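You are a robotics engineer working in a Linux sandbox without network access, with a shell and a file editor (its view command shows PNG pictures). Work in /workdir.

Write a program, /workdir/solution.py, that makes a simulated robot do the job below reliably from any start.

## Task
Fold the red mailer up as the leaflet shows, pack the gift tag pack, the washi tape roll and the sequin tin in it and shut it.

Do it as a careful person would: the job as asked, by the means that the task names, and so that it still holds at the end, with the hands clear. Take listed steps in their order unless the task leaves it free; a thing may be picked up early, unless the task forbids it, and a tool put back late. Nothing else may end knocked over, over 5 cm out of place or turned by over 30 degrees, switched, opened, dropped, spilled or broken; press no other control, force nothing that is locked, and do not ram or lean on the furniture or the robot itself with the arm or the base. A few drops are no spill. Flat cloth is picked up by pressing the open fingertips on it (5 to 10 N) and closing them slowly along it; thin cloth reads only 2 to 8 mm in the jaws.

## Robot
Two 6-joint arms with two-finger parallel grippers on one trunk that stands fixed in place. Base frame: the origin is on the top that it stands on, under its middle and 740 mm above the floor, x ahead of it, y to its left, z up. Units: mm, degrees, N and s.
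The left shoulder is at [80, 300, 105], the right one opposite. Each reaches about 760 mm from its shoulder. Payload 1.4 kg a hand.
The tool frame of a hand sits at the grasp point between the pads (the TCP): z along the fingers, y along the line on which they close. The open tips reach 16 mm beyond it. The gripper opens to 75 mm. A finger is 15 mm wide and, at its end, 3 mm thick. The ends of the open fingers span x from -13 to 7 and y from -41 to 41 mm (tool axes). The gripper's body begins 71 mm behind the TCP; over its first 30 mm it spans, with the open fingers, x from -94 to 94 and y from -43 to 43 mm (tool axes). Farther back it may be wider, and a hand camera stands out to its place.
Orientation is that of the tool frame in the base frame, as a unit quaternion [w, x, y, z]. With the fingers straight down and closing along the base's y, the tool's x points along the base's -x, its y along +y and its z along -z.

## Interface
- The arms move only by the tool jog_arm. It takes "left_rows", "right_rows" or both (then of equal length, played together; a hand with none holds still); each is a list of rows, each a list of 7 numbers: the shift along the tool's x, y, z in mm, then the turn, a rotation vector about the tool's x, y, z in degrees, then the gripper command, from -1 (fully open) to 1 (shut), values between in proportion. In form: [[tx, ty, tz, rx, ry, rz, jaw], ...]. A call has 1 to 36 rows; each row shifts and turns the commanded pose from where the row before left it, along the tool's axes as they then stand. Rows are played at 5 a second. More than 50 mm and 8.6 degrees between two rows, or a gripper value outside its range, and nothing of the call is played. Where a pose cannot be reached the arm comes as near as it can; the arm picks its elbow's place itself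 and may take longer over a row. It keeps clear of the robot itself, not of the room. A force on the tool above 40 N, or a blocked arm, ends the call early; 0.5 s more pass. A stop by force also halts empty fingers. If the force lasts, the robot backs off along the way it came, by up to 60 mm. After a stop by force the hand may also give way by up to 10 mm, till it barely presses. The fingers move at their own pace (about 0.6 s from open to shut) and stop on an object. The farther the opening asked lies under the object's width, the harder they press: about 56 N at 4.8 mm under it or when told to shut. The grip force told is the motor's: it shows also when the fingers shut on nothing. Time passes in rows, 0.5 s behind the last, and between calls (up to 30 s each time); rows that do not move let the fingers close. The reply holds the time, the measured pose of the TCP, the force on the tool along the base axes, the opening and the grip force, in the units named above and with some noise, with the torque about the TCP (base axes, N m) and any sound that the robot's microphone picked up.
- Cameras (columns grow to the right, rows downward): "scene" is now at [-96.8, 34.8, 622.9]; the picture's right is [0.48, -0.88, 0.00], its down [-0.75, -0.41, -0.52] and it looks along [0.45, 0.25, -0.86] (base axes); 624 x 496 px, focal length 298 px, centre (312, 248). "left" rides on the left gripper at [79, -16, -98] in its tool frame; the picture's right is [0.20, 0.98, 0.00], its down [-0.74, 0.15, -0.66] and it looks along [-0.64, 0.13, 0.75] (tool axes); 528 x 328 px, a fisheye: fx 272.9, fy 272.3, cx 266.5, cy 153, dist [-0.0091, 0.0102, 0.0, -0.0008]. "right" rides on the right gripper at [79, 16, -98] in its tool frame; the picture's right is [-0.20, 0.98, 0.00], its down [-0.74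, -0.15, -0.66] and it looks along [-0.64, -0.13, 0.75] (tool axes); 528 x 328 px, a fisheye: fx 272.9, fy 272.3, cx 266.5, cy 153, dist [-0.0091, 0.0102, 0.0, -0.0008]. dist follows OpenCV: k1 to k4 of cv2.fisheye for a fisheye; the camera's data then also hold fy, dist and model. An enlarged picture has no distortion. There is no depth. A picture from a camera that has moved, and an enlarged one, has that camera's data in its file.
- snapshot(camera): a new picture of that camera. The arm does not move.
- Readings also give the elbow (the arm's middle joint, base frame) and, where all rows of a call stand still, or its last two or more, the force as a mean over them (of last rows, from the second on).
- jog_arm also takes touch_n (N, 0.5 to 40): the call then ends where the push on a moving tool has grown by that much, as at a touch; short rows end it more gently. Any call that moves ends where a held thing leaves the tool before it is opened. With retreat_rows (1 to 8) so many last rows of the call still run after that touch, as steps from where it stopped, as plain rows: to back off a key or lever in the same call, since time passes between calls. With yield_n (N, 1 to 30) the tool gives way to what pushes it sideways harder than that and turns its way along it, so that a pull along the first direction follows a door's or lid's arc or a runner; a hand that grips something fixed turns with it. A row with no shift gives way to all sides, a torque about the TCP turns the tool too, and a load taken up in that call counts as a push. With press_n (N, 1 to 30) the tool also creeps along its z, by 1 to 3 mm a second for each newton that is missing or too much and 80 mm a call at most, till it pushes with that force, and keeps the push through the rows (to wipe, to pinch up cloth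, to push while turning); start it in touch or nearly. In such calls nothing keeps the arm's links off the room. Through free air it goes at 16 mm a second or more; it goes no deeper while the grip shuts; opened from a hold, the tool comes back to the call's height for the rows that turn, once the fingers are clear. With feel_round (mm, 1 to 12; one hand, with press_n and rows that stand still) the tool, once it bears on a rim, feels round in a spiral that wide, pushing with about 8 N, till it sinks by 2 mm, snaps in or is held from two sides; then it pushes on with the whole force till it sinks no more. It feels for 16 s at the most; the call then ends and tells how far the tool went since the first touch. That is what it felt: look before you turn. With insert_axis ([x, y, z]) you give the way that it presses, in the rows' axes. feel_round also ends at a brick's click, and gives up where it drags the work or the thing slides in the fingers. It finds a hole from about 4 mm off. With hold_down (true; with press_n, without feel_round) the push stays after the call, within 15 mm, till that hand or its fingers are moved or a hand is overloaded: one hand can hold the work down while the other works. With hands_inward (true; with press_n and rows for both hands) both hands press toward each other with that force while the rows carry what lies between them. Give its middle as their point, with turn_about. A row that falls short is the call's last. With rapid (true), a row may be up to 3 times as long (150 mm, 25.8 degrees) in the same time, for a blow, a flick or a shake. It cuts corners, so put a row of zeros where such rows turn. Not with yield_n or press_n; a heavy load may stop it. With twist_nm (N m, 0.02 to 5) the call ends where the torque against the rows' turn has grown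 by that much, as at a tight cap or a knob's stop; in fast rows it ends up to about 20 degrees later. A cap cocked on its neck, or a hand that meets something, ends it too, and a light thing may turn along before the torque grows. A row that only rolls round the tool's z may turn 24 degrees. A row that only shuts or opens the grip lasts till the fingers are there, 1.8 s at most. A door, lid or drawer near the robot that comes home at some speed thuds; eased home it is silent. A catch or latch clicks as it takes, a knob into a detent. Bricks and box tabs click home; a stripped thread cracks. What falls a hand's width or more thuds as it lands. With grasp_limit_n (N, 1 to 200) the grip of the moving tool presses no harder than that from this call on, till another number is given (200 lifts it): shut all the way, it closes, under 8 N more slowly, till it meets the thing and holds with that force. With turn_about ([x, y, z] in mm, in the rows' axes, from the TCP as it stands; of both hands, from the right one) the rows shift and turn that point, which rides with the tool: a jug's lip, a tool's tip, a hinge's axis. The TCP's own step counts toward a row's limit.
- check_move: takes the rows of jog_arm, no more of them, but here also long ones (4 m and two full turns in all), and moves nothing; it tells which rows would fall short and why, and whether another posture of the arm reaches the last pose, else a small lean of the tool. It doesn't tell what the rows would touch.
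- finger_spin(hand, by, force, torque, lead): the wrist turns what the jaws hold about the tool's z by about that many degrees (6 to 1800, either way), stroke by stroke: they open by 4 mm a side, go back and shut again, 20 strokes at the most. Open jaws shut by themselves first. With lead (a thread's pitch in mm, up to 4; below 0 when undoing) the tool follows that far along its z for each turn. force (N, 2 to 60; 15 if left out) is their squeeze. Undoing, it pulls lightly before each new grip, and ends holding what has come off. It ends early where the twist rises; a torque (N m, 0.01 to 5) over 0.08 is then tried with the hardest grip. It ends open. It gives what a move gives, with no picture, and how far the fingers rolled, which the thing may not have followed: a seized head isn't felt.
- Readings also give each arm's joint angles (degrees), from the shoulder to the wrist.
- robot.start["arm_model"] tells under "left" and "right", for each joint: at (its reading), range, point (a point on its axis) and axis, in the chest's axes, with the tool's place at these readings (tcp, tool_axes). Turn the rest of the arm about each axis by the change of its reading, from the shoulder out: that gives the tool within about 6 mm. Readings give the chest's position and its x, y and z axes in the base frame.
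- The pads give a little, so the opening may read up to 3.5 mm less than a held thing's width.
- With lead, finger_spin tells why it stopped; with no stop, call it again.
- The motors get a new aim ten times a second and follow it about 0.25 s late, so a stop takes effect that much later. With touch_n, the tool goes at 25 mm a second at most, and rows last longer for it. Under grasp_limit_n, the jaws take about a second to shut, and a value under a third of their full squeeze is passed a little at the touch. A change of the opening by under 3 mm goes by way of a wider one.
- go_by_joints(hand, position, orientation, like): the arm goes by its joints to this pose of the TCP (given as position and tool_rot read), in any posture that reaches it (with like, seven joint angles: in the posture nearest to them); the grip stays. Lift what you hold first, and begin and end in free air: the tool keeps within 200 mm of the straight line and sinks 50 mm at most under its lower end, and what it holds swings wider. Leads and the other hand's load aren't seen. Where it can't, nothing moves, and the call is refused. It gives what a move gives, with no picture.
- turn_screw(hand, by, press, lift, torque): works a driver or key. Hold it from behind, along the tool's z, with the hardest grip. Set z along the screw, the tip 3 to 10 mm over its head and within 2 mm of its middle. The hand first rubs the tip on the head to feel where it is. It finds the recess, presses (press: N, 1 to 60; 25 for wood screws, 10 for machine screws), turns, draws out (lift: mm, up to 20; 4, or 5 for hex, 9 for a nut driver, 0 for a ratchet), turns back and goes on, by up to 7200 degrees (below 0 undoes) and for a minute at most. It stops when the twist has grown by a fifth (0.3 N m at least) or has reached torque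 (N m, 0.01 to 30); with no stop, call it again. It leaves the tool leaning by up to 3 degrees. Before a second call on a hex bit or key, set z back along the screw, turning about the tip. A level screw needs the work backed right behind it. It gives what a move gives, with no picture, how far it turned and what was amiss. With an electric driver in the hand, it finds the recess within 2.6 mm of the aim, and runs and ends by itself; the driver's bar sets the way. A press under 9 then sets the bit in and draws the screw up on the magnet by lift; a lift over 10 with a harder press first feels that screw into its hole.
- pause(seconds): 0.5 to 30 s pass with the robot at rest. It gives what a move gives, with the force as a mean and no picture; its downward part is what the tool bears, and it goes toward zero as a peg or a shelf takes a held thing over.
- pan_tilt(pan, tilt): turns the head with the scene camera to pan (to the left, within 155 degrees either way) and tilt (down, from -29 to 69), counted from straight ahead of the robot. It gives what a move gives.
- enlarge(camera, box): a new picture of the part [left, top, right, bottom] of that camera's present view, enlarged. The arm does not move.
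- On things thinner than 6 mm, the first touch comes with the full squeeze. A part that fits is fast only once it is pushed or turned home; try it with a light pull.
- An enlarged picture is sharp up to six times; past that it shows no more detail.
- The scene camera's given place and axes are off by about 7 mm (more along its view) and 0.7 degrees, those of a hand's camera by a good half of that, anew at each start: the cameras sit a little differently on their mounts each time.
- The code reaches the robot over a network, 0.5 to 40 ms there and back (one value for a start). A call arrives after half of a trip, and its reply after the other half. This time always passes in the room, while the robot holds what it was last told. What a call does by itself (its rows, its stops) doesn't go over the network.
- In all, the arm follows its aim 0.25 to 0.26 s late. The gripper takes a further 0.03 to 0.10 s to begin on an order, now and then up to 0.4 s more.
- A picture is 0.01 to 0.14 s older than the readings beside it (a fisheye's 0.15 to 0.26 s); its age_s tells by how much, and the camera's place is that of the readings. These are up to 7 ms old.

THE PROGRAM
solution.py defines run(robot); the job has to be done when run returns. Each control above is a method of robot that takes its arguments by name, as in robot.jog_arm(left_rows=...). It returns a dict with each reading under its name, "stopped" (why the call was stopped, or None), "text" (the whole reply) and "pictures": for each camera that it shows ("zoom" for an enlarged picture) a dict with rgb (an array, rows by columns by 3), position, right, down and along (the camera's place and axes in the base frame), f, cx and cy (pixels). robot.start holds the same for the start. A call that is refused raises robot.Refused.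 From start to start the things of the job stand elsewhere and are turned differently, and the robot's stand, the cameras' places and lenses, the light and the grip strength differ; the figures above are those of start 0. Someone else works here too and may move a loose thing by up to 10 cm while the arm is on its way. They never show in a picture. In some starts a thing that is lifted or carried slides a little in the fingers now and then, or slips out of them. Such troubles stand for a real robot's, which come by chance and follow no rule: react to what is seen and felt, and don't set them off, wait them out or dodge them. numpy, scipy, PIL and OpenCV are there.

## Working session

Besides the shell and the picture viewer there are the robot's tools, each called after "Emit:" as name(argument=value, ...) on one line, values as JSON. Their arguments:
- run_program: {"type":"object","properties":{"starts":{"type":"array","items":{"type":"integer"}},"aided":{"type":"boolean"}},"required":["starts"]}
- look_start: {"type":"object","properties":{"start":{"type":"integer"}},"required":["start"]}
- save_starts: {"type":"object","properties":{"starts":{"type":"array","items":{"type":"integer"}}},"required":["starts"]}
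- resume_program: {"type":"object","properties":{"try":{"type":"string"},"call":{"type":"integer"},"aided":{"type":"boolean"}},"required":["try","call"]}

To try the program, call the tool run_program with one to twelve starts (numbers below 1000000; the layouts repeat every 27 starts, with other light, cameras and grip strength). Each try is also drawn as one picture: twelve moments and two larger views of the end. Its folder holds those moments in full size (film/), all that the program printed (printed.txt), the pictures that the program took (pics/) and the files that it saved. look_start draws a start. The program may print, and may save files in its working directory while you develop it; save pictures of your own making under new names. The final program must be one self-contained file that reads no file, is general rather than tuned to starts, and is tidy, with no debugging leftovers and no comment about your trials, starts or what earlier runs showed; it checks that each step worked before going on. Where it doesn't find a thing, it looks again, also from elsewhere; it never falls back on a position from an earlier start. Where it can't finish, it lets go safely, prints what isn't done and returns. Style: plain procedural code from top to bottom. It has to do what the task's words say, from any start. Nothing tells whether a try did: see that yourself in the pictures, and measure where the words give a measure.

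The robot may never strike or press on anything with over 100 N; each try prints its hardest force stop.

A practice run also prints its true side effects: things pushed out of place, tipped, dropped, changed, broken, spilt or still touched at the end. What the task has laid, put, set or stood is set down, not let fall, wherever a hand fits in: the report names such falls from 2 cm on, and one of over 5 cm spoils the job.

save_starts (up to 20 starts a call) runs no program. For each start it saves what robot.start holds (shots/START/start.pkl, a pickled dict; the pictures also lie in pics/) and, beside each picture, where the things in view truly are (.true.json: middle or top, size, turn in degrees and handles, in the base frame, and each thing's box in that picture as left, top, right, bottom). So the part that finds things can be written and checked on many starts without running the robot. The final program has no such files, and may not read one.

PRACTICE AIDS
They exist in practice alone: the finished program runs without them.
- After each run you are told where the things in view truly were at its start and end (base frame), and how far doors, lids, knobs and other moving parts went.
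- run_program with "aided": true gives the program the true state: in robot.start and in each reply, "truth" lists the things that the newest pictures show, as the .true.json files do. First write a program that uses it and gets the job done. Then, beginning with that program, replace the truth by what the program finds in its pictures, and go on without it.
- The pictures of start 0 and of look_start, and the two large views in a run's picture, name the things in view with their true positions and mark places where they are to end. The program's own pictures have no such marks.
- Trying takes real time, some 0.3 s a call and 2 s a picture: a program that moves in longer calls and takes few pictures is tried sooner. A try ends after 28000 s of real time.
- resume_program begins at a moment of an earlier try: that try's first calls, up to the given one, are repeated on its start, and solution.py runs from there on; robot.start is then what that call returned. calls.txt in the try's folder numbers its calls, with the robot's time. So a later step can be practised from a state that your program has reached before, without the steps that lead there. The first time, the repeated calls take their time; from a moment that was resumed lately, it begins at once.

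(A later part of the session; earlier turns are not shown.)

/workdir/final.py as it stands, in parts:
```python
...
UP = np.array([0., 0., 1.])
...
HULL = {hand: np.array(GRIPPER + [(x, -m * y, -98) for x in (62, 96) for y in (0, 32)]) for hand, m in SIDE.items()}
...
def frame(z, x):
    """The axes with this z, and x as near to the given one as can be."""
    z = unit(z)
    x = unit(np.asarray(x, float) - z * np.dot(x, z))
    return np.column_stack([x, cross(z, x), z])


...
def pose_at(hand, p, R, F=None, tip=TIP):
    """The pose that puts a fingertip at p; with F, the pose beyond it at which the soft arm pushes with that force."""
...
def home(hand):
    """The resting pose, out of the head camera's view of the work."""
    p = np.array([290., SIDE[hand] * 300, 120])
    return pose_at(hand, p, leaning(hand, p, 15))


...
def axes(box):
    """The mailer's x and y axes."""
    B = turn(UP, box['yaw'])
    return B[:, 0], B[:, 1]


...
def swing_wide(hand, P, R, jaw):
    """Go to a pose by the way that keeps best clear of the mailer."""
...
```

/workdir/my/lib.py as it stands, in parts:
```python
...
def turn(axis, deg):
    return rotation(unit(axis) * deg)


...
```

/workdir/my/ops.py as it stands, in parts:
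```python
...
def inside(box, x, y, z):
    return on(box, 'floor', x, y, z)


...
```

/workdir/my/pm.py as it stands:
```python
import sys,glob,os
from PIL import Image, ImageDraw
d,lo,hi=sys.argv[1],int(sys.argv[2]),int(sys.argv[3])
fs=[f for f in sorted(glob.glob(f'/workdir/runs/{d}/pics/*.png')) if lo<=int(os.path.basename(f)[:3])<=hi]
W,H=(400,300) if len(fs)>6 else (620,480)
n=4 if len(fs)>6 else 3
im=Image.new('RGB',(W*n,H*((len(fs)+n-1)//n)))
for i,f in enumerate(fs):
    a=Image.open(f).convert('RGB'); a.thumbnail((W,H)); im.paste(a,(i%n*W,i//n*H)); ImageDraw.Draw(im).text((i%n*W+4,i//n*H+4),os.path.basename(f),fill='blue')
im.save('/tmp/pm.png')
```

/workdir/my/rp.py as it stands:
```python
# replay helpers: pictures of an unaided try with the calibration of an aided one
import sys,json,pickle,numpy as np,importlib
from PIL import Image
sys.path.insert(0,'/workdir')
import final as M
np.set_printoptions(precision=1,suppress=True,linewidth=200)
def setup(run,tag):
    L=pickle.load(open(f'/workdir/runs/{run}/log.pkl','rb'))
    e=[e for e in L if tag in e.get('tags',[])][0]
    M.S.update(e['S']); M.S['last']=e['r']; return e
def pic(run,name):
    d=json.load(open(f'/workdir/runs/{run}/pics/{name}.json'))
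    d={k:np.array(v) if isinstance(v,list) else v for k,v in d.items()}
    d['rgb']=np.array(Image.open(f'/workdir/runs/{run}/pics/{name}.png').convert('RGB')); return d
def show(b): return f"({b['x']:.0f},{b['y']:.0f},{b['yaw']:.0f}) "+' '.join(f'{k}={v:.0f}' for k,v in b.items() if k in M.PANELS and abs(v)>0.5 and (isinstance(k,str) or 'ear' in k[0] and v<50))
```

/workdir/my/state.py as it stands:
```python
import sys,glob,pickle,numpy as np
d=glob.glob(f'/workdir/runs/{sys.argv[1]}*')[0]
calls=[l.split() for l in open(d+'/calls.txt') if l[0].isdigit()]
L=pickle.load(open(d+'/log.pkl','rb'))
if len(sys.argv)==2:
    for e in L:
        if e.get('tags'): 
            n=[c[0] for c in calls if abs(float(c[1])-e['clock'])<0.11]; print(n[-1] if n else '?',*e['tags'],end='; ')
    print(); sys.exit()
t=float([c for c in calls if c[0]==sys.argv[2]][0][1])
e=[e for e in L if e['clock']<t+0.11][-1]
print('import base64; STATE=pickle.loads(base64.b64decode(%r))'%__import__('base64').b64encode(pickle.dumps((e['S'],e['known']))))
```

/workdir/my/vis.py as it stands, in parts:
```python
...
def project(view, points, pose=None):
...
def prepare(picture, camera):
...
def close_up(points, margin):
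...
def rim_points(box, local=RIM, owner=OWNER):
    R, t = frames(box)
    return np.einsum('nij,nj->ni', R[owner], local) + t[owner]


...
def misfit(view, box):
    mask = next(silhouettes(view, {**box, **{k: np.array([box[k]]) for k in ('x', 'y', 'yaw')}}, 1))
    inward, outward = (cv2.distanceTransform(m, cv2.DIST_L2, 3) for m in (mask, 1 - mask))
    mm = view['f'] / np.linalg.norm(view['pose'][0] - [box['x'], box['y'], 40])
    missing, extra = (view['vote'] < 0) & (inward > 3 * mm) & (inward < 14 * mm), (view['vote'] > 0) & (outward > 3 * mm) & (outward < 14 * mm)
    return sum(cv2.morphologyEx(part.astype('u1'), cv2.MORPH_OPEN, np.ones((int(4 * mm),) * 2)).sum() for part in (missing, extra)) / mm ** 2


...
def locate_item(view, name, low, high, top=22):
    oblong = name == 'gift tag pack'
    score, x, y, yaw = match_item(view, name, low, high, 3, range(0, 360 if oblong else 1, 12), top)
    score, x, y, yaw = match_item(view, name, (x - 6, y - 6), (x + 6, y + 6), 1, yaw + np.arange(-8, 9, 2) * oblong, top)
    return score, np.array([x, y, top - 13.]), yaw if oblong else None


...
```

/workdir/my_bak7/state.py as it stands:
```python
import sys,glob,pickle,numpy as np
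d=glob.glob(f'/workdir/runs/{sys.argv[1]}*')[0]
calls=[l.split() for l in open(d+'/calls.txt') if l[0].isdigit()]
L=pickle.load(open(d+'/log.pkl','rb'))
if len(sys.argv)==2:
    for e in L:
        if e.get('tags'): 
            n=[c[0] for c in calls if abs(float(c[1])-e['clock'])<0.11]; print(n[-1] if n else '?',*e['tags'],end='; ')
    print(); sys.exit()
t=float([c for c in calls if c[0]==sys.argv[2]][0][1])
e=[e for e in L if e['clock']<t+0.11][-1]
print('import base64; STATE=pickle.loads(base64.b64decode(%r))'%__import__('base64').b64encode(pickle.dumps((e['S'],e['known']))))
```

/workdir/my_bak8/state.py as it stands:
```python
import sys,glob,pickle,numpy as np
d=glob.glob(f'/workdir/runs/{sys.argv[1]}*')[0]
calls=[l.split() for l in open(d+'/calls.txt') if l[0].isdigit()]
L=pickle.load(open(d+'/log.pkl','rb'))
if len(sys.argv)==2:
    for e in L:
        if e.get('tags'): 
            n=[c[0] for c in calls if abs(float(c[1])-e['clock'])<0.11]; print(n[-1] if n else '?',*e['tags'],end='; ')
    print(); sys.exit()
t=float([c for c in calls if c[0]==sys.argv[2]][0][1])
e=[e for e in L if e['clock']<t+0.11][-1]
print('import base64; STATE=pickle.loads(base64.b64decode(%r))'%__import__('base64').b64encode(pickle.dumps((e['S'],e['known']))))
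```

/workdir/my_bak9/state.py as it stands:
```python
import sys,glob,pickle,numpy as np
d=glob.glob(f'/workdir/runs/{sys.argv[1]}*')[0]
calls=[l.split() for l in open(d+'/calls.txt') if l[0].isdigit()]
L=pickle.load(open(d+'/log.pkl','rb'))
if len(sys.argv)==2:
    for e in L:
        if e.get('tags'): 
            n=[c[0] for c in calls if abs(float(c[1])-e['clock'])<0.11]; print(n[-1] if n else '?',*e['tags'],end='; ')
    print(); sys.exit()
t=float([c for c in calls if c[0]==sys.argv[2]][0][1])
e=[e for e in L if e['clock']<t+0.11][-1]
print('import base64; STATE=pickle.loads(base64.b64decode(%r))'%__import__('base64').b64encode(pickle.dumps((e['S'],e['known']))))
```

View /workdir/runs/088_start82/film/08_218s.png

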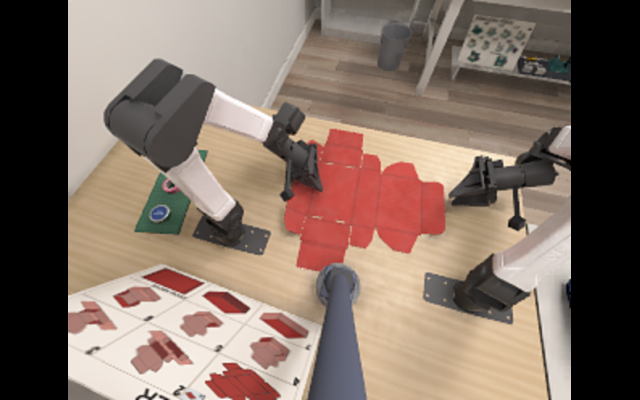

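```bash
cd /workdir; sed -n 470,545p my/main2.py; grep -n "def look" -A34 my/main2.py | sed -n 1,75p; cat my/sub.py; cat my/cuts.txt | head -40
```

```text
        turn_in_ear(hand, 'front')
        turn_in_ear(hand, 'back')
    mark('ears')


def sides_up():
    for hand in ('right', 'left'):
        erect_side(hand); mark('erected')


def pack_all():
    while S['to pack']:
        pack(S['to pack'][0])
        del S['to pack'][0]
    go_home(); mark('packed')


def wings_in():
    wings = [('wing', m) for m in (1, -1)]
    for _ in until(lambda: min(map(angle, wings)) > 84, 'fold the lid wings', 4):
        recentre()
        if min(map(angle, wings)) < 42:
            tried(bend_wings, S['box'])
            look({'lid': 0, **dict.fromkeys(wings, 58)})
        if min(map(angle, wings)) > 42:
            tried(crease_wings, S['box'])
            go_home()
            look({'lid': 0, **dict.fromkeys(wings, 93)})
    S['box'].update(dict.fromkeys(wings, 93))


def tuck_in():
    for _ in attempts('fold the tuck flap'):
        recentre()
        tried(bend_tuck)
        if look({**SHUTTING_SPOT, 'tuck': 52})['tuck'] > 35:
            mark('folded')
            return


def lid_down():
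    for _ in attempts('shut the lid', 5):
        tried(close_lid)
        opening = lid_opening()
        go_home()
        if opening < 5:
            return


STEPS = [('find the mailer', survey), ('raise the front wall', front_up), ('raise the back wall', back_up),
         ('turn the ears in', ears_in), ('lock the side walls', sides_up), ('pack the three things', pack_all),
         ('fold the lid wings', wings_in), ('fold the tuck flap', tuck_in), ('shut the lid', lid_down)]


def run(robot):
    begin(robot)
    left = list(STEPS)
    if STATE: left = [step for step in STEPS if step[1].__name__ in STAGES.split()]
    if not STATE and not room_to_work():
        print('The leaflet or the board leaves no room to fold. Not done:', ', '.join(what for what, _ in left)); say('NOT DONE no room'); dump()
        return
    try:
        while left:
            what, step = left[0]
            for _ in attempts(what):
                if tried(step):
                    break
                if step is not survey:
                    find_again()
            del left[0]
        print('The mailer is folded, packed and shut.')
    except Exception as trouble:
        say('NOT DONE', trouble); say(traceback.format_exc() * (not isinstance(trouble, Unfinished)))
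        clear_hands()
        print(f'Could not {trouble}.' if isinstance(trouble, Unfinished) else repr(trouble), 'Not done:', ', '.join(what for what, _ in left))
    dump()
51:def look(*outcomes):
52-    before = S['box']
53-    priors = [{**before, **outcome} for outcome in (*outcomes, {})]
54-    spread = dict(x=8, y=8, yaw=3, **{wall: 3 for wall in ('front', 'back') if before.get(wall, 0) > 10})
55-    if any(('held', hand) in S for hand in BASE):
56-        spread.pop('front', None)
57-    spread.update({k: np.clip(abs(v - before.get(k, 0)) / 3, 6, 15) for outcome in outcomes for k, v in outcome.items()})
58-    for wide in (0, 1):
59-        view = close_up(np.vstack([rim_points(prior) for prior in priors]), 25 + 25 * wide)
60-        box = best_fit(view, priors, spread)
61-        if misfit(view, box) < 700:
62-            break
63-        spin = (priors[0]['yaw'] - before['yaw'] + 180) % 360 - 180
64-        on_the_way = lambda t: dict(yaw=before['yaw'] + t * spin, **{k: before[k] + t * (priors[0][k] - before[k]) for k in 'xy'})
65-        priors = [box] + [{**prior, **on_the_way(t)} for prior in (priors[0], before) for t in (0, 0.33, 0.67, 1)]
66-        spread = {**{k: 2 * v for k, v in spread.items()}, 'x': 35, 'y': 35, 'yaw': 15}
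67-    S['box'] = {**box, 'yaw': (box['yaw'] + 30) % 360 - 30}
68-    looked(view, S['box'], misfit(view, box), wide)
69-    if misfit(view, box) > 5400:
70-        raise Setback('the mailer is not where it was')
71-    return S['box']
72-
73-
74-def find_again():
75-    for pan in (15, -20, 45):
76-        box = S['box']
77-        around = [{**box, 'x': box['x'] + dx, 'y': box['y'] + dy} for dx, dy in product((0, -80, 80), repeat=2)]
78-        S['box'] = best_fit(head(pan, 62), around, dict(x=30, y=30, yaw=18))
79-        with suppress(Setback):
80-            return look()
81-    raise Unfinished('make out how the mailer lies')
82-
83-
84:def look_across(hand, *outcomes):
85-    box, way = S['box'], SIDE[hand] * turn(UP, 20 * SIDE[hand]) @ axes(S['box'])[0]
86-    swing(hand, *pose_at(hand, inside(box, 0, 10, 150) - 200 * way, frame(lean(way, 43), -way)), jaw=-1)
87-    wait(0.5)
88-    view = snap(hand)
89-    S['box'] = best_fit(view, [{**box, **outcome} for outcome in (*outcomes, {})], dict(x=3, y=3, yaw=1.5, back=3, lid=10, tuck=10))
90-    looked(view, S['box'], 0, 0, hand)
91-    return 181 - angle('back') - angle('lid')
92-
93-
94-def angle(panel):
95-    return S['box'].get(panel, 0)
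96-
97-
98-def ease_at(box, task, hand):
99-    B, mirror = turn(UP, box['yaw']), np.array([SIDE[hand], 1, 1])
100-    poses = [(h, np.array(posture)) for h, postures in zip((hand, OTHER[hand]), POSTURES[task]) for posture in postures]
101-    return min(leeway(h, [box['x'], box['y'], 0] + B @ (mirror * p[:3]), B @ (mirror[:, None] * rotation(p[3:]) * mirror[[1, 0, 2]])) for h, p in poses)
102-
103-
104-def crowding(box):
105-    points = rim_points(box)
106-    x, y, z = points.T
107-    robot = np.minimum(np.hypot(x + 0.3 * z, y) - 25, np.hypot(x - 60, abs(y) - 300) - 50)[z > 10]
108-    return 0.7 * max(0, 12 - obstacle_gap(points)) + 1.5 * max(0, 10 - robot.min(initial=10))
109-
110-
111-def roomy(wanted, ease=lambda box: 0, turns=0, span=(6, 8)):
112-    placed = lambda d: {k: wanted[k] + v for k, v in zip(('x', 'y', 'yaw'), d)}
113-    least, best = np.inf, np.zeros(3)
114-    for step, counts in [(20, (*span, turns)), (6, (2, 2, min(turns, 2)))]:
115-        offsets = best + step * np.array([*product(*(range(-n, n + 1) for n in counts))]) / [1, 1, 4]
116-        for detour, d in sorted(((0.04 * np.linalg.norm(d * [1, 1, 4]), d) for d in offsets), key=lambda pair: pair[0]):
117-            cost = detour + (crowding({**S['box'], **placed(d)}) if detour < least else 0)
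118-            cost += 3 * max(0, -ease(placed(d))) if cost < least else 0
def sub(f,a,b,n=1):
    s=open(f).read(); assert s.count(a)>=1,(f,a); assert n==0 or s.count(a)==n,(f,a,s.count(a)); open(f,'w').write(s.replace(a,b))
def redef(f,name,new):
    import re
    s=open(f).read(); m=re.search(r'^def %s\(.*?(?=^\S|\Z)'%name,s[0:],re.S|re.M)
    i=s.index('def %s('%name) if s.startswith('def %s('%name) else s.index('\ndef %s('%name)+1
    m=re.search(r'\n(?=[^\s)\]])',s[i+5:]); j=i+5+m.end() if m else len(s)
    open(f,'w').write(s[:i]+(new.strip('\n')+'\n\n\n' if new.strip() else '')+s[j:])
V,O,M,L,D='/workdir/my/vis.py','/workdir/my/ops.py','/workdir/my/main2.py','/workdir/my/lib.py','/workdir/my/dbg.py'
[("    except Setback as setback:\n        say('SETBACK'", "    except Setback:\n        say('SETBACK'")]
```

```bash
cd /workdir; python3 my/state.py 089_start84 | tr ';' '\n' | tail -22 | tr '\n' ';'; cat > /tmp/a.py <<'E'
exec(open('/workdir/my/rp.py').read())
setup('089_start84','L:close_lid')
S=M.S
def look(name,*o):
    M.close_up=lambda *a: M.prepare(pic('088_start84',name+'_zoom'),'scene')
    b=M.look(*o); print(name,show(b),M.misfit(M.close_up(),b)); return b
b=look('550',{'tuck':52}); 
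v=M.close_up()
for n in M.ITEMS:
    c=M.inside(b,0,0,0)
    s,p,yaw=M.locate_item(v,n,c[:2]-90,c[:2]+90,19); print(n,s,(p-c)@M.turn(M.UP,b['yaw']),yaw and yaw-b['yaw'])
look('556');look('581',*M.LID_STATES);look('599',*M.LID_STATES);look('609'); look('627',*M.LID_STATES)
E
python3 /tmp/a.py; grep ITEM runs/08[79]_start*/lines.txt | awk -F: '{print $2}' | sort | head -80
```

```text
 467 L:close_lid*; 470 over; 471 lower; 473 lower; 474 lower; 475 lower; 476 lower; 478 lower; 479 lower; 480 enter; 481 enter; 482 enter; 483 enter; 484 shut; 486 off; 488 L:lid_opening; 491 L:lid_opening*; 496 squared; 501 pressed; 506 L:lid_opening; 509 L:lid_opening*; ;550 (263,-15,251) front=90 tuck=51 back=83 lid=1 516.86289991335
gift tag pack 0.840609073638916 [-55.7   8.3   6. ] 82.97184591379539
washi tape roll 0.5815510749816895 [19.3 36.2  6. ] None
sequin tin 0.7283059358596802 [36.1 -9.8  6. ] None
556 (261,-13,250) front=90 tuck=51 back=83 lid=1 496.08809585397603
581 (268,-14,249) front=90 tuck=65 back=92 lid=66 116.06467661696438
599 (272,-14,243) front=89 tuck=90 back=88 lid=86 94.00275280241834
609 (270,-12,242) front=88 tuck=90 back=88 lid=86 67.35821546419557
627 (320,-7,211) front=106 tuck=75 back=90 lid=40 541.0730365018017
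ITEM gift tag pack [-46.   3.  11.] 0
ITEM gift tag pack [-46.  17.  11.] 0
ITEM gift tag pack [-46.3  14.2  11. ] 0
ITEM gift tag pack [-47.  11.  11.] 0
ITEM gift tag pack [-47.  13.  11.] 0
ITEM gift tag pack [-47.1   3.2  11. ] 0
ITEM gift tag pack [-47.2  12.2  11. ] 0
ITEM gift tag pack [-47.9   4.8  11. ] 0
ITEM gift tag pack [-48.   3.  11.] 0
ITEM gift tag pack [-48.   7.  11.] 0
ITEM gift tag pack [-48.  11.  11.] 0
ITEM gift tag pack [269. -10.  14.] 0
ITEM gift tag pack [46.9  8.8 11. ] 0
ITEM gift tag pack [47.  6. 11.] 0
ITEM sequin tin [ 30. -11.  11.] 0
ITEM sequin tin [ 31. -10.  11.] 0
ITEM sequin tin [ 32.2 -10.4  11. ] 0
ITEM sequin tin [ 33. -13.  11.] 0
ITEM sequin tin [ 34.3 -14.4  11. ] 0
ITEM sequin tin [ 34.8 -11.6  11. ] 0
ITEM sequin tin [ 34.8 -12.6  11. ] 0
ITEM sequin tin [ 34.8 -12.6  11. ] 0
ITEM sequin tin [-34.5 -15.2  11. ] 0
ITEM sequin tin [-34.8 -11.6  11. ] 0
ITEM sequin tin [32.9 -7.6 11. ] 0
ITEM sequin tin [33.2 -9.4 11. ] 0
ITEM sequin tin [36. -9. 11.] 0
ITEM washi tape roll [-21.9  26.3  11. ] 0
ITEM washi tape roll [-22.6  31.6  11. ] 0
ITEM washi tape roll [16. 34. 11.] 0
ITEM washi tape roll [17.6 36.7 11. ] 0
ITEM washi tape roll [18. 37. 11.] 0
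ITEM washi tape roll [18.4 36.3 11. ] 0
ITEM washi tape roll [19. 31. 11.] 0
ITEM washi tape roll [19. 34. 11.] 0
ITEM washi tape roll [19. 35. 11.] 0
ITEM washi tape roll [19.4 35.3 11. ] 0
ITEM washi tape roll [19.4 36.3 11. ] 0
ITEM washi tape roll [19.5 27.7 11. ] 0
ITEM washi tape roll [23. 32. 11.] 0
```

```bash
cd /workdir; python3 - <<'E'
from PIL import Image
r='runs/088_start84/pics/'; q='runs/089_start84/pics/'
import glob
print(sorted(glob.glob(q+'*.png'))[-6:])
im=Image.new('RGB',(1800,1100))
a=Image.open(r+'581_zoom.png'); im.paste(a.crop((100,130,480,450)).resize((600,505),Image.LANCZOS),(0,0))
a=Image.open(r+'599_zoom.png'); im.paste(a.crop((100,100,500,440)).resize((600,510),Image.LANCZOS),(600,0))
a=Image.open(r+'609_zoom.png'); im.paste(a.crop((150,60,570,430)).resize((600,528),Image.LANCZOS),(1200,0))
for i,n in enumerate(['584','602','612']):
    a=Image.open(r+n+'_left.png'); im.paste(a.crop((160,0,350,150)).rotate(180).resize((600,474),Image.LANCZOS),(600*i,560))
im.save('/tmp/pm.png')
E
```

```text
['runs/089_start84/pics/514_zoom.png', 'runs/089_start84/pics/517_left.png', 'runs/089_start84/pics/539_zoom.png', 'runs/089_start84/pics/542_left.png', 'runs/089_start84/pics/558_zoom.png', 'runs/089_start84/pics/561_left.png']
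```

View /tmp/pm.png

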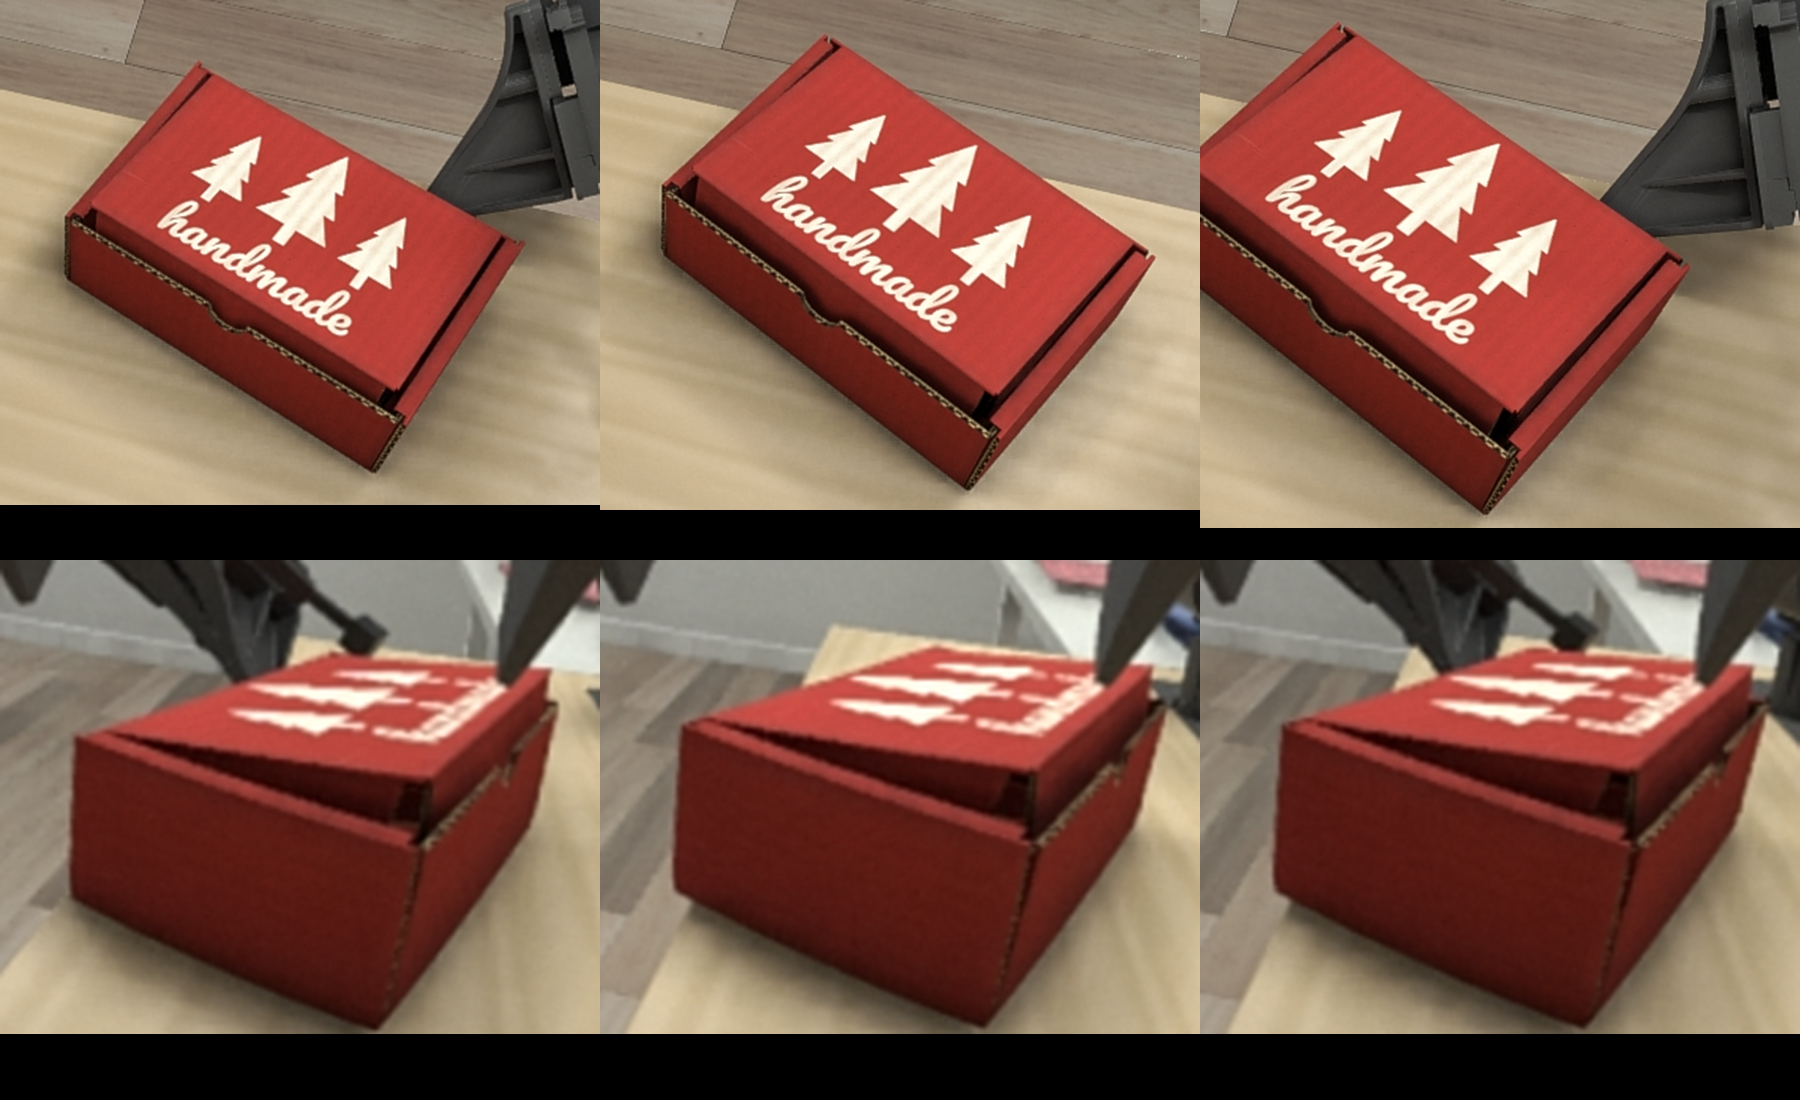

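```bash
cd /workdir; ls runs/088_start84/pics | grep png | tr '\n' ' '; python3 my/pm.py 088_start84 345 520
```

```text
000_left.png 000_right.png 000_scene.png 002_scene.png 005_scene.png 006_zoom.png 017_scene.png 018_zoom.png 019_zoom.png 023_left.png 026_left.png 030_left.png 033_left.png 037_left.png 041_left.png 044_left.png 051_right.png 055_right.png 058_right.png 062_right.png 066_right.png 070_right.png 073_right.png 078_scene.png 100_zoom.png 118_zoom.png 138_zoom.png 144_zoom.png 159_zoom.png 177_zoom.png 194_zoom.png 211_zoom.png 222_zoom.png 233_zoom.png 244_zoom.png 251_zoom.png 261_zoom.png 272_zoom.png 283_zoom.png 290_zoom.png 324_zoom.png 334_zoom.png 341_zoom.png 375_zoom.png 378_left.png 385_zoom.png 404_zoom.png 405_zoom.png 408_left.png 419_zoom.png 420_zoom.png 423_left.png 427_scene.png 430_left.png 437_zoom.png 438_zoom.png 451_zoom.png 452_zoom.png 455_left.png 462_zoom.png 474_zoom.png 475_zoom.png 490_zoom.png 501_zoom.png 519_zoom.png 529_zoom.png 541_zoom.png 550_zoom.png 551_zoom.png 556_zoom.png 559_left.png 581_zoom.png 584_left.png 599_zoom.png 602_left.png 609_zoom.png 612_left.png 627_zoom.png 628_zoom.png 631_left.png 
```

View /tmp/pm.png

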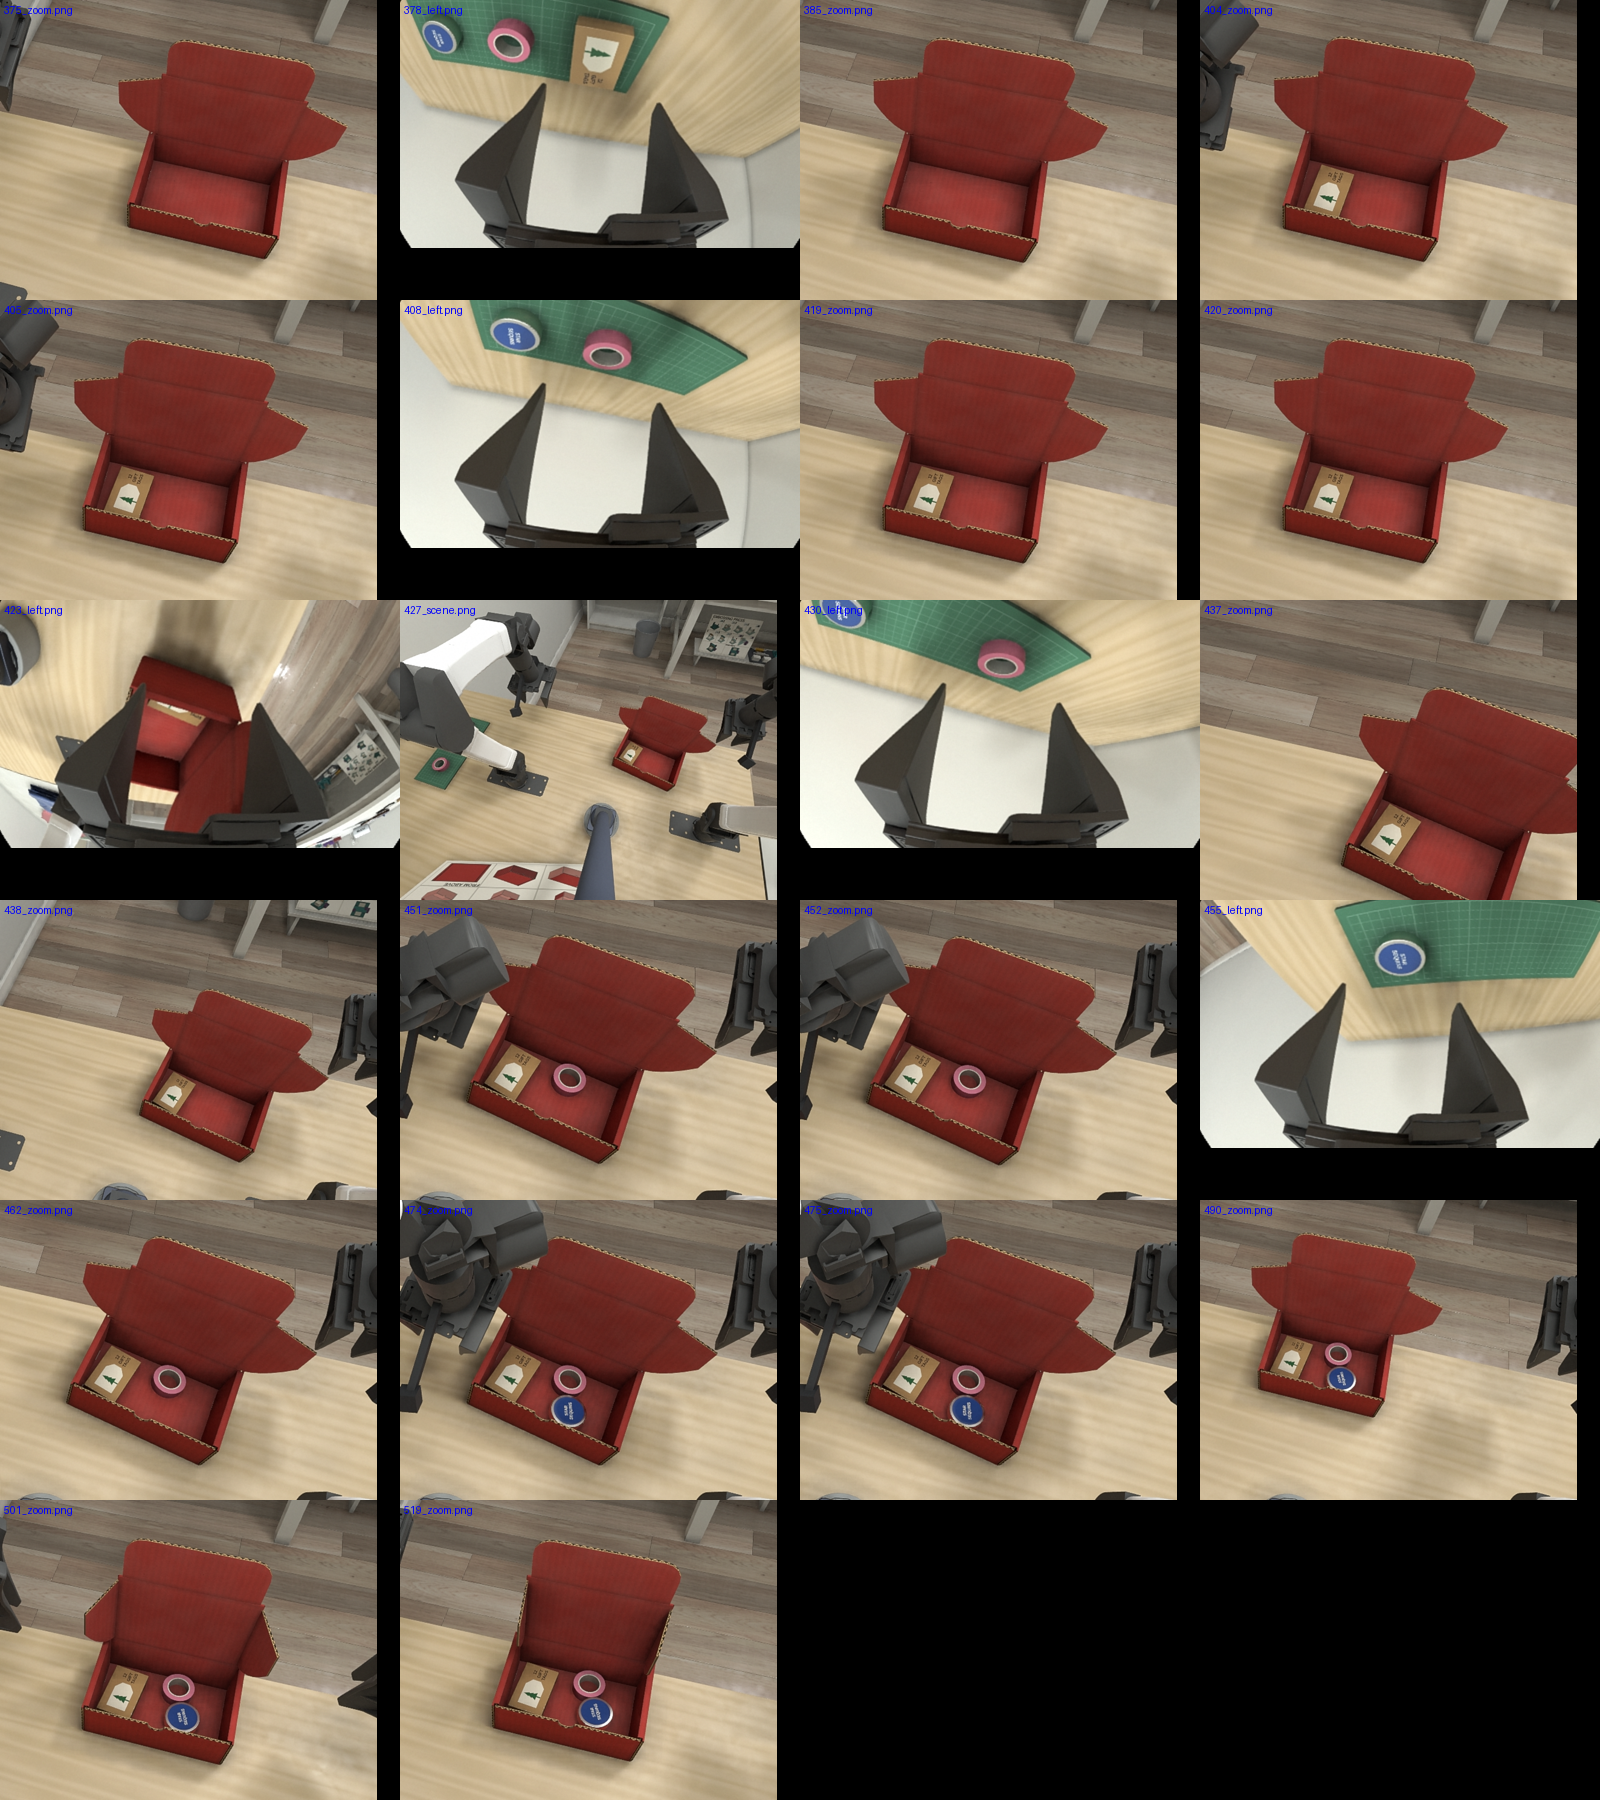

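```bash
cd /workdir; sed -n 358,392p runs/088_start84/calls.txt | awk '{printf "%s:%s:%.1f:%s  ", $1, $2, $2-p, $4; p=$2}'; echo; cat runs/088_start84/pics/423_left.json; cat > /tmp/a.py <<'E'
exec(open('/workdir/my/rp.py').read())
import cv2
e=setup('089_start84','packed')
S=M.S
def look(name,*o):
    M.close_up=lambda *a: M.prepare(pic('088_start84',name+'_zoom'),'scene')
    b=M.look(*o); print(name,show(b),M.misfit(M.close_up(),b)); return b
def items(b):
  v=M.close_up()
  for n in M.ITEMS:
    c=M.inside(b,0,0,0)
    s,p,yaw=M.locate_item(v,n,c[:2]-90,c[:2]+90,19); print('   ',n,round(s,2),(p-c)@M.turn(M.UP,b['yaw']),yaw and yaw-b['yaw'])
b=look('420'); items(b)
p=pic('088_start84','423_left')
v=dict(p,pose=(p['position'],np.column_stack([p[k] for k in ('right','down','along')])))
im=p['rgb'].copy(); im=cv2.resize(im,None,fx=2,fy=2)
for u in M.project(v,M.rim_points(b)): cv2.circle(im,(int(2*u[0]),int(2*u[1])),1,(0,255,0),-1)
f=np.array(Image.open('/workdir/runs/088_start84/film/08_648s.png').convert('RGB'))
o=np.zeros((660,1056+640,3),'u1'); o[:656,:1056]=im; o[:f.shape[0],1056:]=f
Image.fromarray(o).save('/tmp/pm.png')
b=look('438'); items(b)
b=look('452'); items(b)
b=look('490',M.BENCH); items(b)
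E
python3 /tmp/a.py
```

```text
358:670.1:670.1:jog_arm  359:670.2:0.1:enlarge  360:670.5:0.3:enlarge  361:675.5:5.0:jog_arm  362:676.6:1.1:pause  363:676.6:0.0:snapshot  364:677.9:1.3:jog_arm  365:678.8:0.9:jog_arm  366:680.2:1.4:jog_arm  367:680.9:0.7:jog_arm  368:685.9:5.0:jog_arm  369:686.6:0.7:jog_arm  370:687.8:1.2:jog_arm  371:688.9:1.1:jog_arm  372:692.6:3.7:jog_arm  373:692.6:0.0:enlarge  374:692.9:0.3:enlarge  375:697.2:4.3:jog_arm  376:698.3:1.1:pause  377:698.3:0.0:snapshot  378:700.4:2.1:jog_arm  379:704.9:4.5:jog_arm  380:705.9:1.0:jog_arm  381:706.0:0.1:snapshot  382:710.3:4.3:jog_arm  383:711.4:1.1:pause  384:711.4:0.0:snapshot  385:712.7:1.3:jog_arm  386:713.7:1.0:jog_arm  387:715.0:1.3:jog_arm  388:715.7:0.7:jog_arm  389:718.9:3.2:jog_arm  390:719.8:0.9:jog_arm  391:719.8:0.0:enlarge  392:720.1:0.3:enlarge  
{"position": [233.6, 115.5, 232.3], "right": [0.9679, 0.2499, 0.0263], "down": [0.161, -0.6972, 0.6986], "along": [0.1929, -0.6719, -0.7151], "f": 272.9, "cx": 266.5, "cy": 153.0, "fy": 272.3, "dist": [-0.0091, 0.0102, 0.0, -0.0008], "model": "fisheye", "age_s": 0.183}420 (279,-2,270) front=89 back=94 lid=-3 44.68382695289795
    gift tag pack 0.86 [-48.    4.1   6. ] -276.08170859625375
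    washi tape roll 0.12 [-34.  25.   6.] None
    sequin tin -0.3 [-49.   -6.9   6. ] None
438 (223,-102,257) front=88 back=94 lid=-3 46.25605785649054
    gift tag pack 0.86 [-56.7   5.4   6. ] 82.94106060064706
    washi tape roll 0.14 [-80.1 -26.6   6. ] None
    sequin tin -0.3 [-57.3  -5.    6. ] None
452 (225,-103,257) front=89 back=94 lid=-3 654.2192895902499
    gift tag pack 0.86 [-56.6   5.6   6. ] 82.75159352764888
    washi tape roll 0.57 [19.2 33.   6. ] None
    sequin tin -0.3 [-58.1  -6.    6. ] None
490 (272,2,269) front=89 back=94 lid=-3 63.25467074685295
    gift tag pack 0.85 [-57.    4.5   6. ] -277.4545520793563
    washi tape roll 0.58 [18.7 32.2  6. ] None
    sequin tin 0.72 [ 33.1 -14.7   6. ] None
```

View /tmp/pm.png

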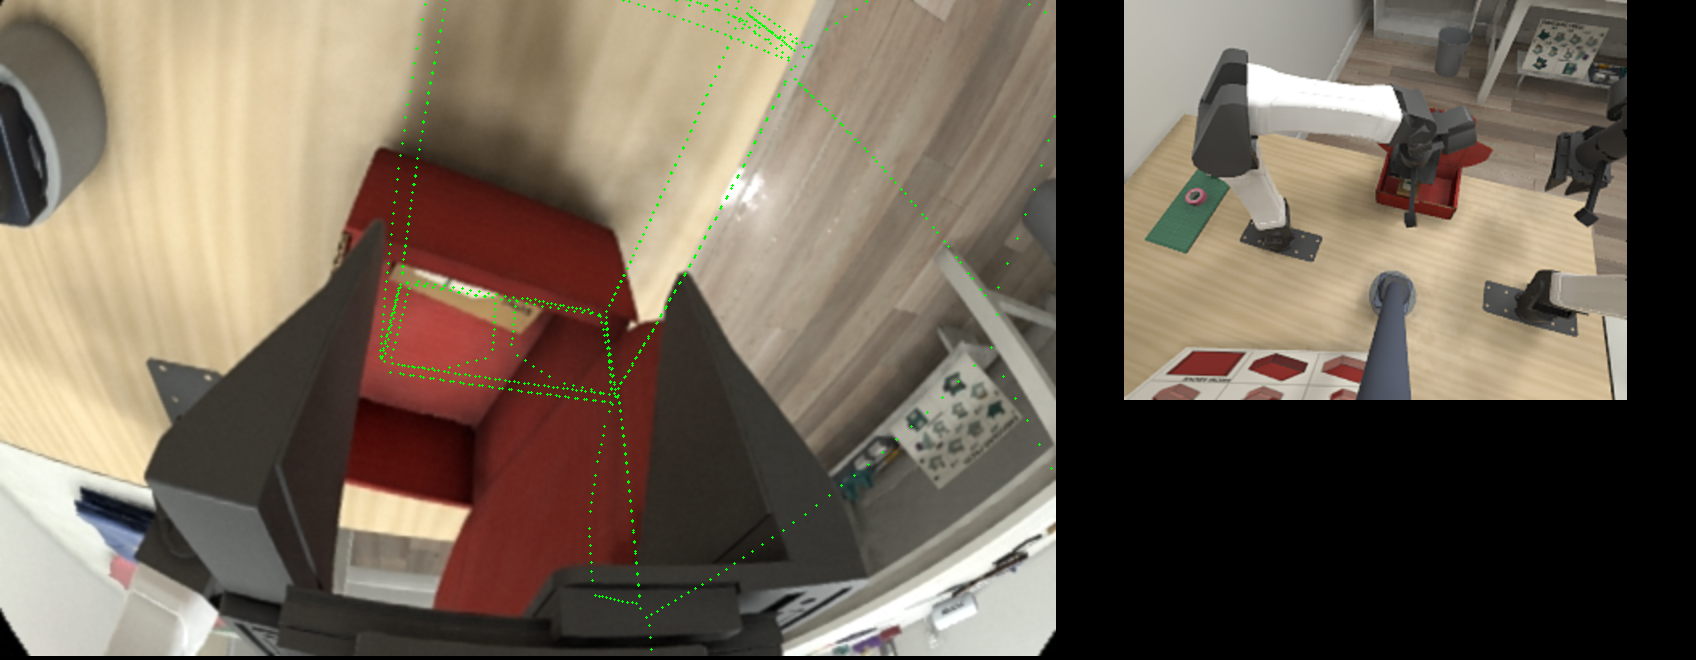

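```bash
cd /workdir; cat > /tmp/a.py <<'E'
exec(open('/workdir/my/rp.py').read())
e=setup('089_start84','packed')
S=M.S
from final import *
S['box'].update(x=279,y=-2,yaw=270,back=94,lid=-3)
S['cmd']['left']=home('left')
def fake(paths,*a,**k):
    mailer=rim_points(S['box'])
    for h,path in paths.items():
        print([int(cdist(p+HULL[h]@Q.T,mailer).min()) for p,Q in path]); print([tuple(p.astype(int).tolist()) for p,Q in path])
M.play=fake
swing_wide('left', *pose_at('left', inside(S['box'], -35, -30, 115), frame(-UP, -axes(S['box'])[0])), -1)
E
python3 /tmp/a.py; grep -l "packed" runs/08[0-7]_start*/lines.txt | head; grep -n "def packed" -A10 my/main2.py; grep -n "def pack(" -A16 my/main2.py; grep -n "def fetch(" -A20 my/main2.py; grep -n "def seen_in_box" -A8 my/main2.py; grep -h "SETBACK" runs/08[3-7]_start*/lines.txt | cut -c1-60 | sort | uniq -c | sort -rn | head -30
```

```text
[122, 112, 103, 93, 83, 75, 62, 48, 35, 19, 4, 7, 5, 11, 3, 8, 9, 13, 5, 12, 26, 41]
[(288, 290, 135), (292, 280, 137), (295, 269, 138), (298, 259, 139), (301, 248, 140), (303, 237, 141), (304, 225, 141), (305, 213, 142), (305, 201, 142), (305, 188, 142), (304, 176, 142), (303, 163, 142), (300, 150, 141), (298, 137, 140), (294, 124, 140), (290, 110, 139), (285, 97, 138), (279, 84, 136), (272, 71, 135), (265, 58, 133), (257, 46, 131), (249, 34, 130)]
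354:def packed(name):
355-    if seen_in_box(name, close_up(rim_points(S['box']), 25), 0.38):
356-        return True
357-    swing_wide('left', *pose_at('left', inside(S['box'], -35, -30, 115), frame(-UP, -axes(S['box'])[0])), -1)
358-    wait(0.5)
359-    view = snap('left'); expect(0, 'peek')
360-    leave('left')
361-    return seen_in_box(name, view, 0.55)
362-
363-
364-def fetch(hand, name, p, yaw):
379:def pack(name):
380-    released = False
381-    for _ in attempts(f'pack the {name}', 5):
382-        place = search(name)
383-        if in_box(place[0]) if place else released:
384-            return
385-        if place:
386-            released = tried(fetch, S.setdefault('packer', 'left' if place[0][1] > 0 else 'right'), name, *place)
387-        look(); item_log(name)
388-        if packed(name):
389-            return
390-
391-
392-def recentre():
393-    box = S['box']
394-    hand = 'left' if box['y'] < 0 else 'right'
395-    if abs(box['y']) > 24 or not lies_at(BENCH, 50, 8):
364:def fetch(hand, name, p, yaw):
365-    x, y, tilt = ITEMS[name]
366-    p, R, yaw = hover(hand, name, p, yaw, min(tilt, 32))
367-    for other in [other for other in S['seen'] if yaw is not None and finger_room(p, R, other) < 7]:
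368-        pick(hand, *hover(hand, other, *S['seen'].pop(other), 30)[:2])
369-        set_aside(S['box'], hand, other)
370-        p, R, yaw = hover(hand, name, *S['seen'].pop(name, (p, yaw)), min(tilt, 32))
371-    pick(hand, p, R)
372-    box = look()
373-    place(box, hand, x, y, tilt)
374-    if yaw is not None:
375-        nudge(box, hand, y + 12, tilt + 3)
376-    withdraw(box, hand)
377-
378-
379-def pack(name):
380-    released = False
381-    for _ in attempts(f'pack the {name}', 5):
382-        place = search(name)
383-        if in_box(place[0]) if place else released:
384-            return
348:def seen_in_box(name, view, likeness):
349-    centre = inside(S['box'], 0, 0, 0)[:2]
350-    score, p, _ = locate_item(view, name, centre - 90, centre + 90, 19); say('INBOX', name, '%.2f' % score, p, true_item(name))
351-    return score > likeness and in_box(p) or DRY
352-
353-
354-def packed(name):
355-    if seen_in_box(name, close_up(rim_points(S['box']), 25), 0.38):
356-        return True
     19 SETBACK flip out of reach
      4 SETBACK slide out of reach
      3 SETBACK fetch the gift tag pack is not under the hand
      2 SETBACK fetch a finger came down on something
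      2 SETBACK bend_wings row 1 steps farther than a row can; nothi
      2 SETBACK bend_tuck row 1 steps farther than a row can; nothin
      1 SETBACK shove out of reach
      1 SETBACK hold_wall out of reach
      1 SETBACK flip stopped in row 1 (right hand): the force on the
      1 SETBACK fetch stopped in row 3 (right hand): the force on th
      1 SETBACK fetch nothing in the fingers
      1 SETBACK crease_wings row 13 steps farther than a row can; no
      1 SETBACK build_side stopped in row 4 (left hand): the force o
      1 SETBACK build_side stopped in row 2 (right hand): the force 
      1 SETBACK build_side stopped in row 1 (left hand): the force o
      1 SETBACK bend_wings row 11 steps farther than a row can; noth
      1 SETBACK bend_wings out of reach
```

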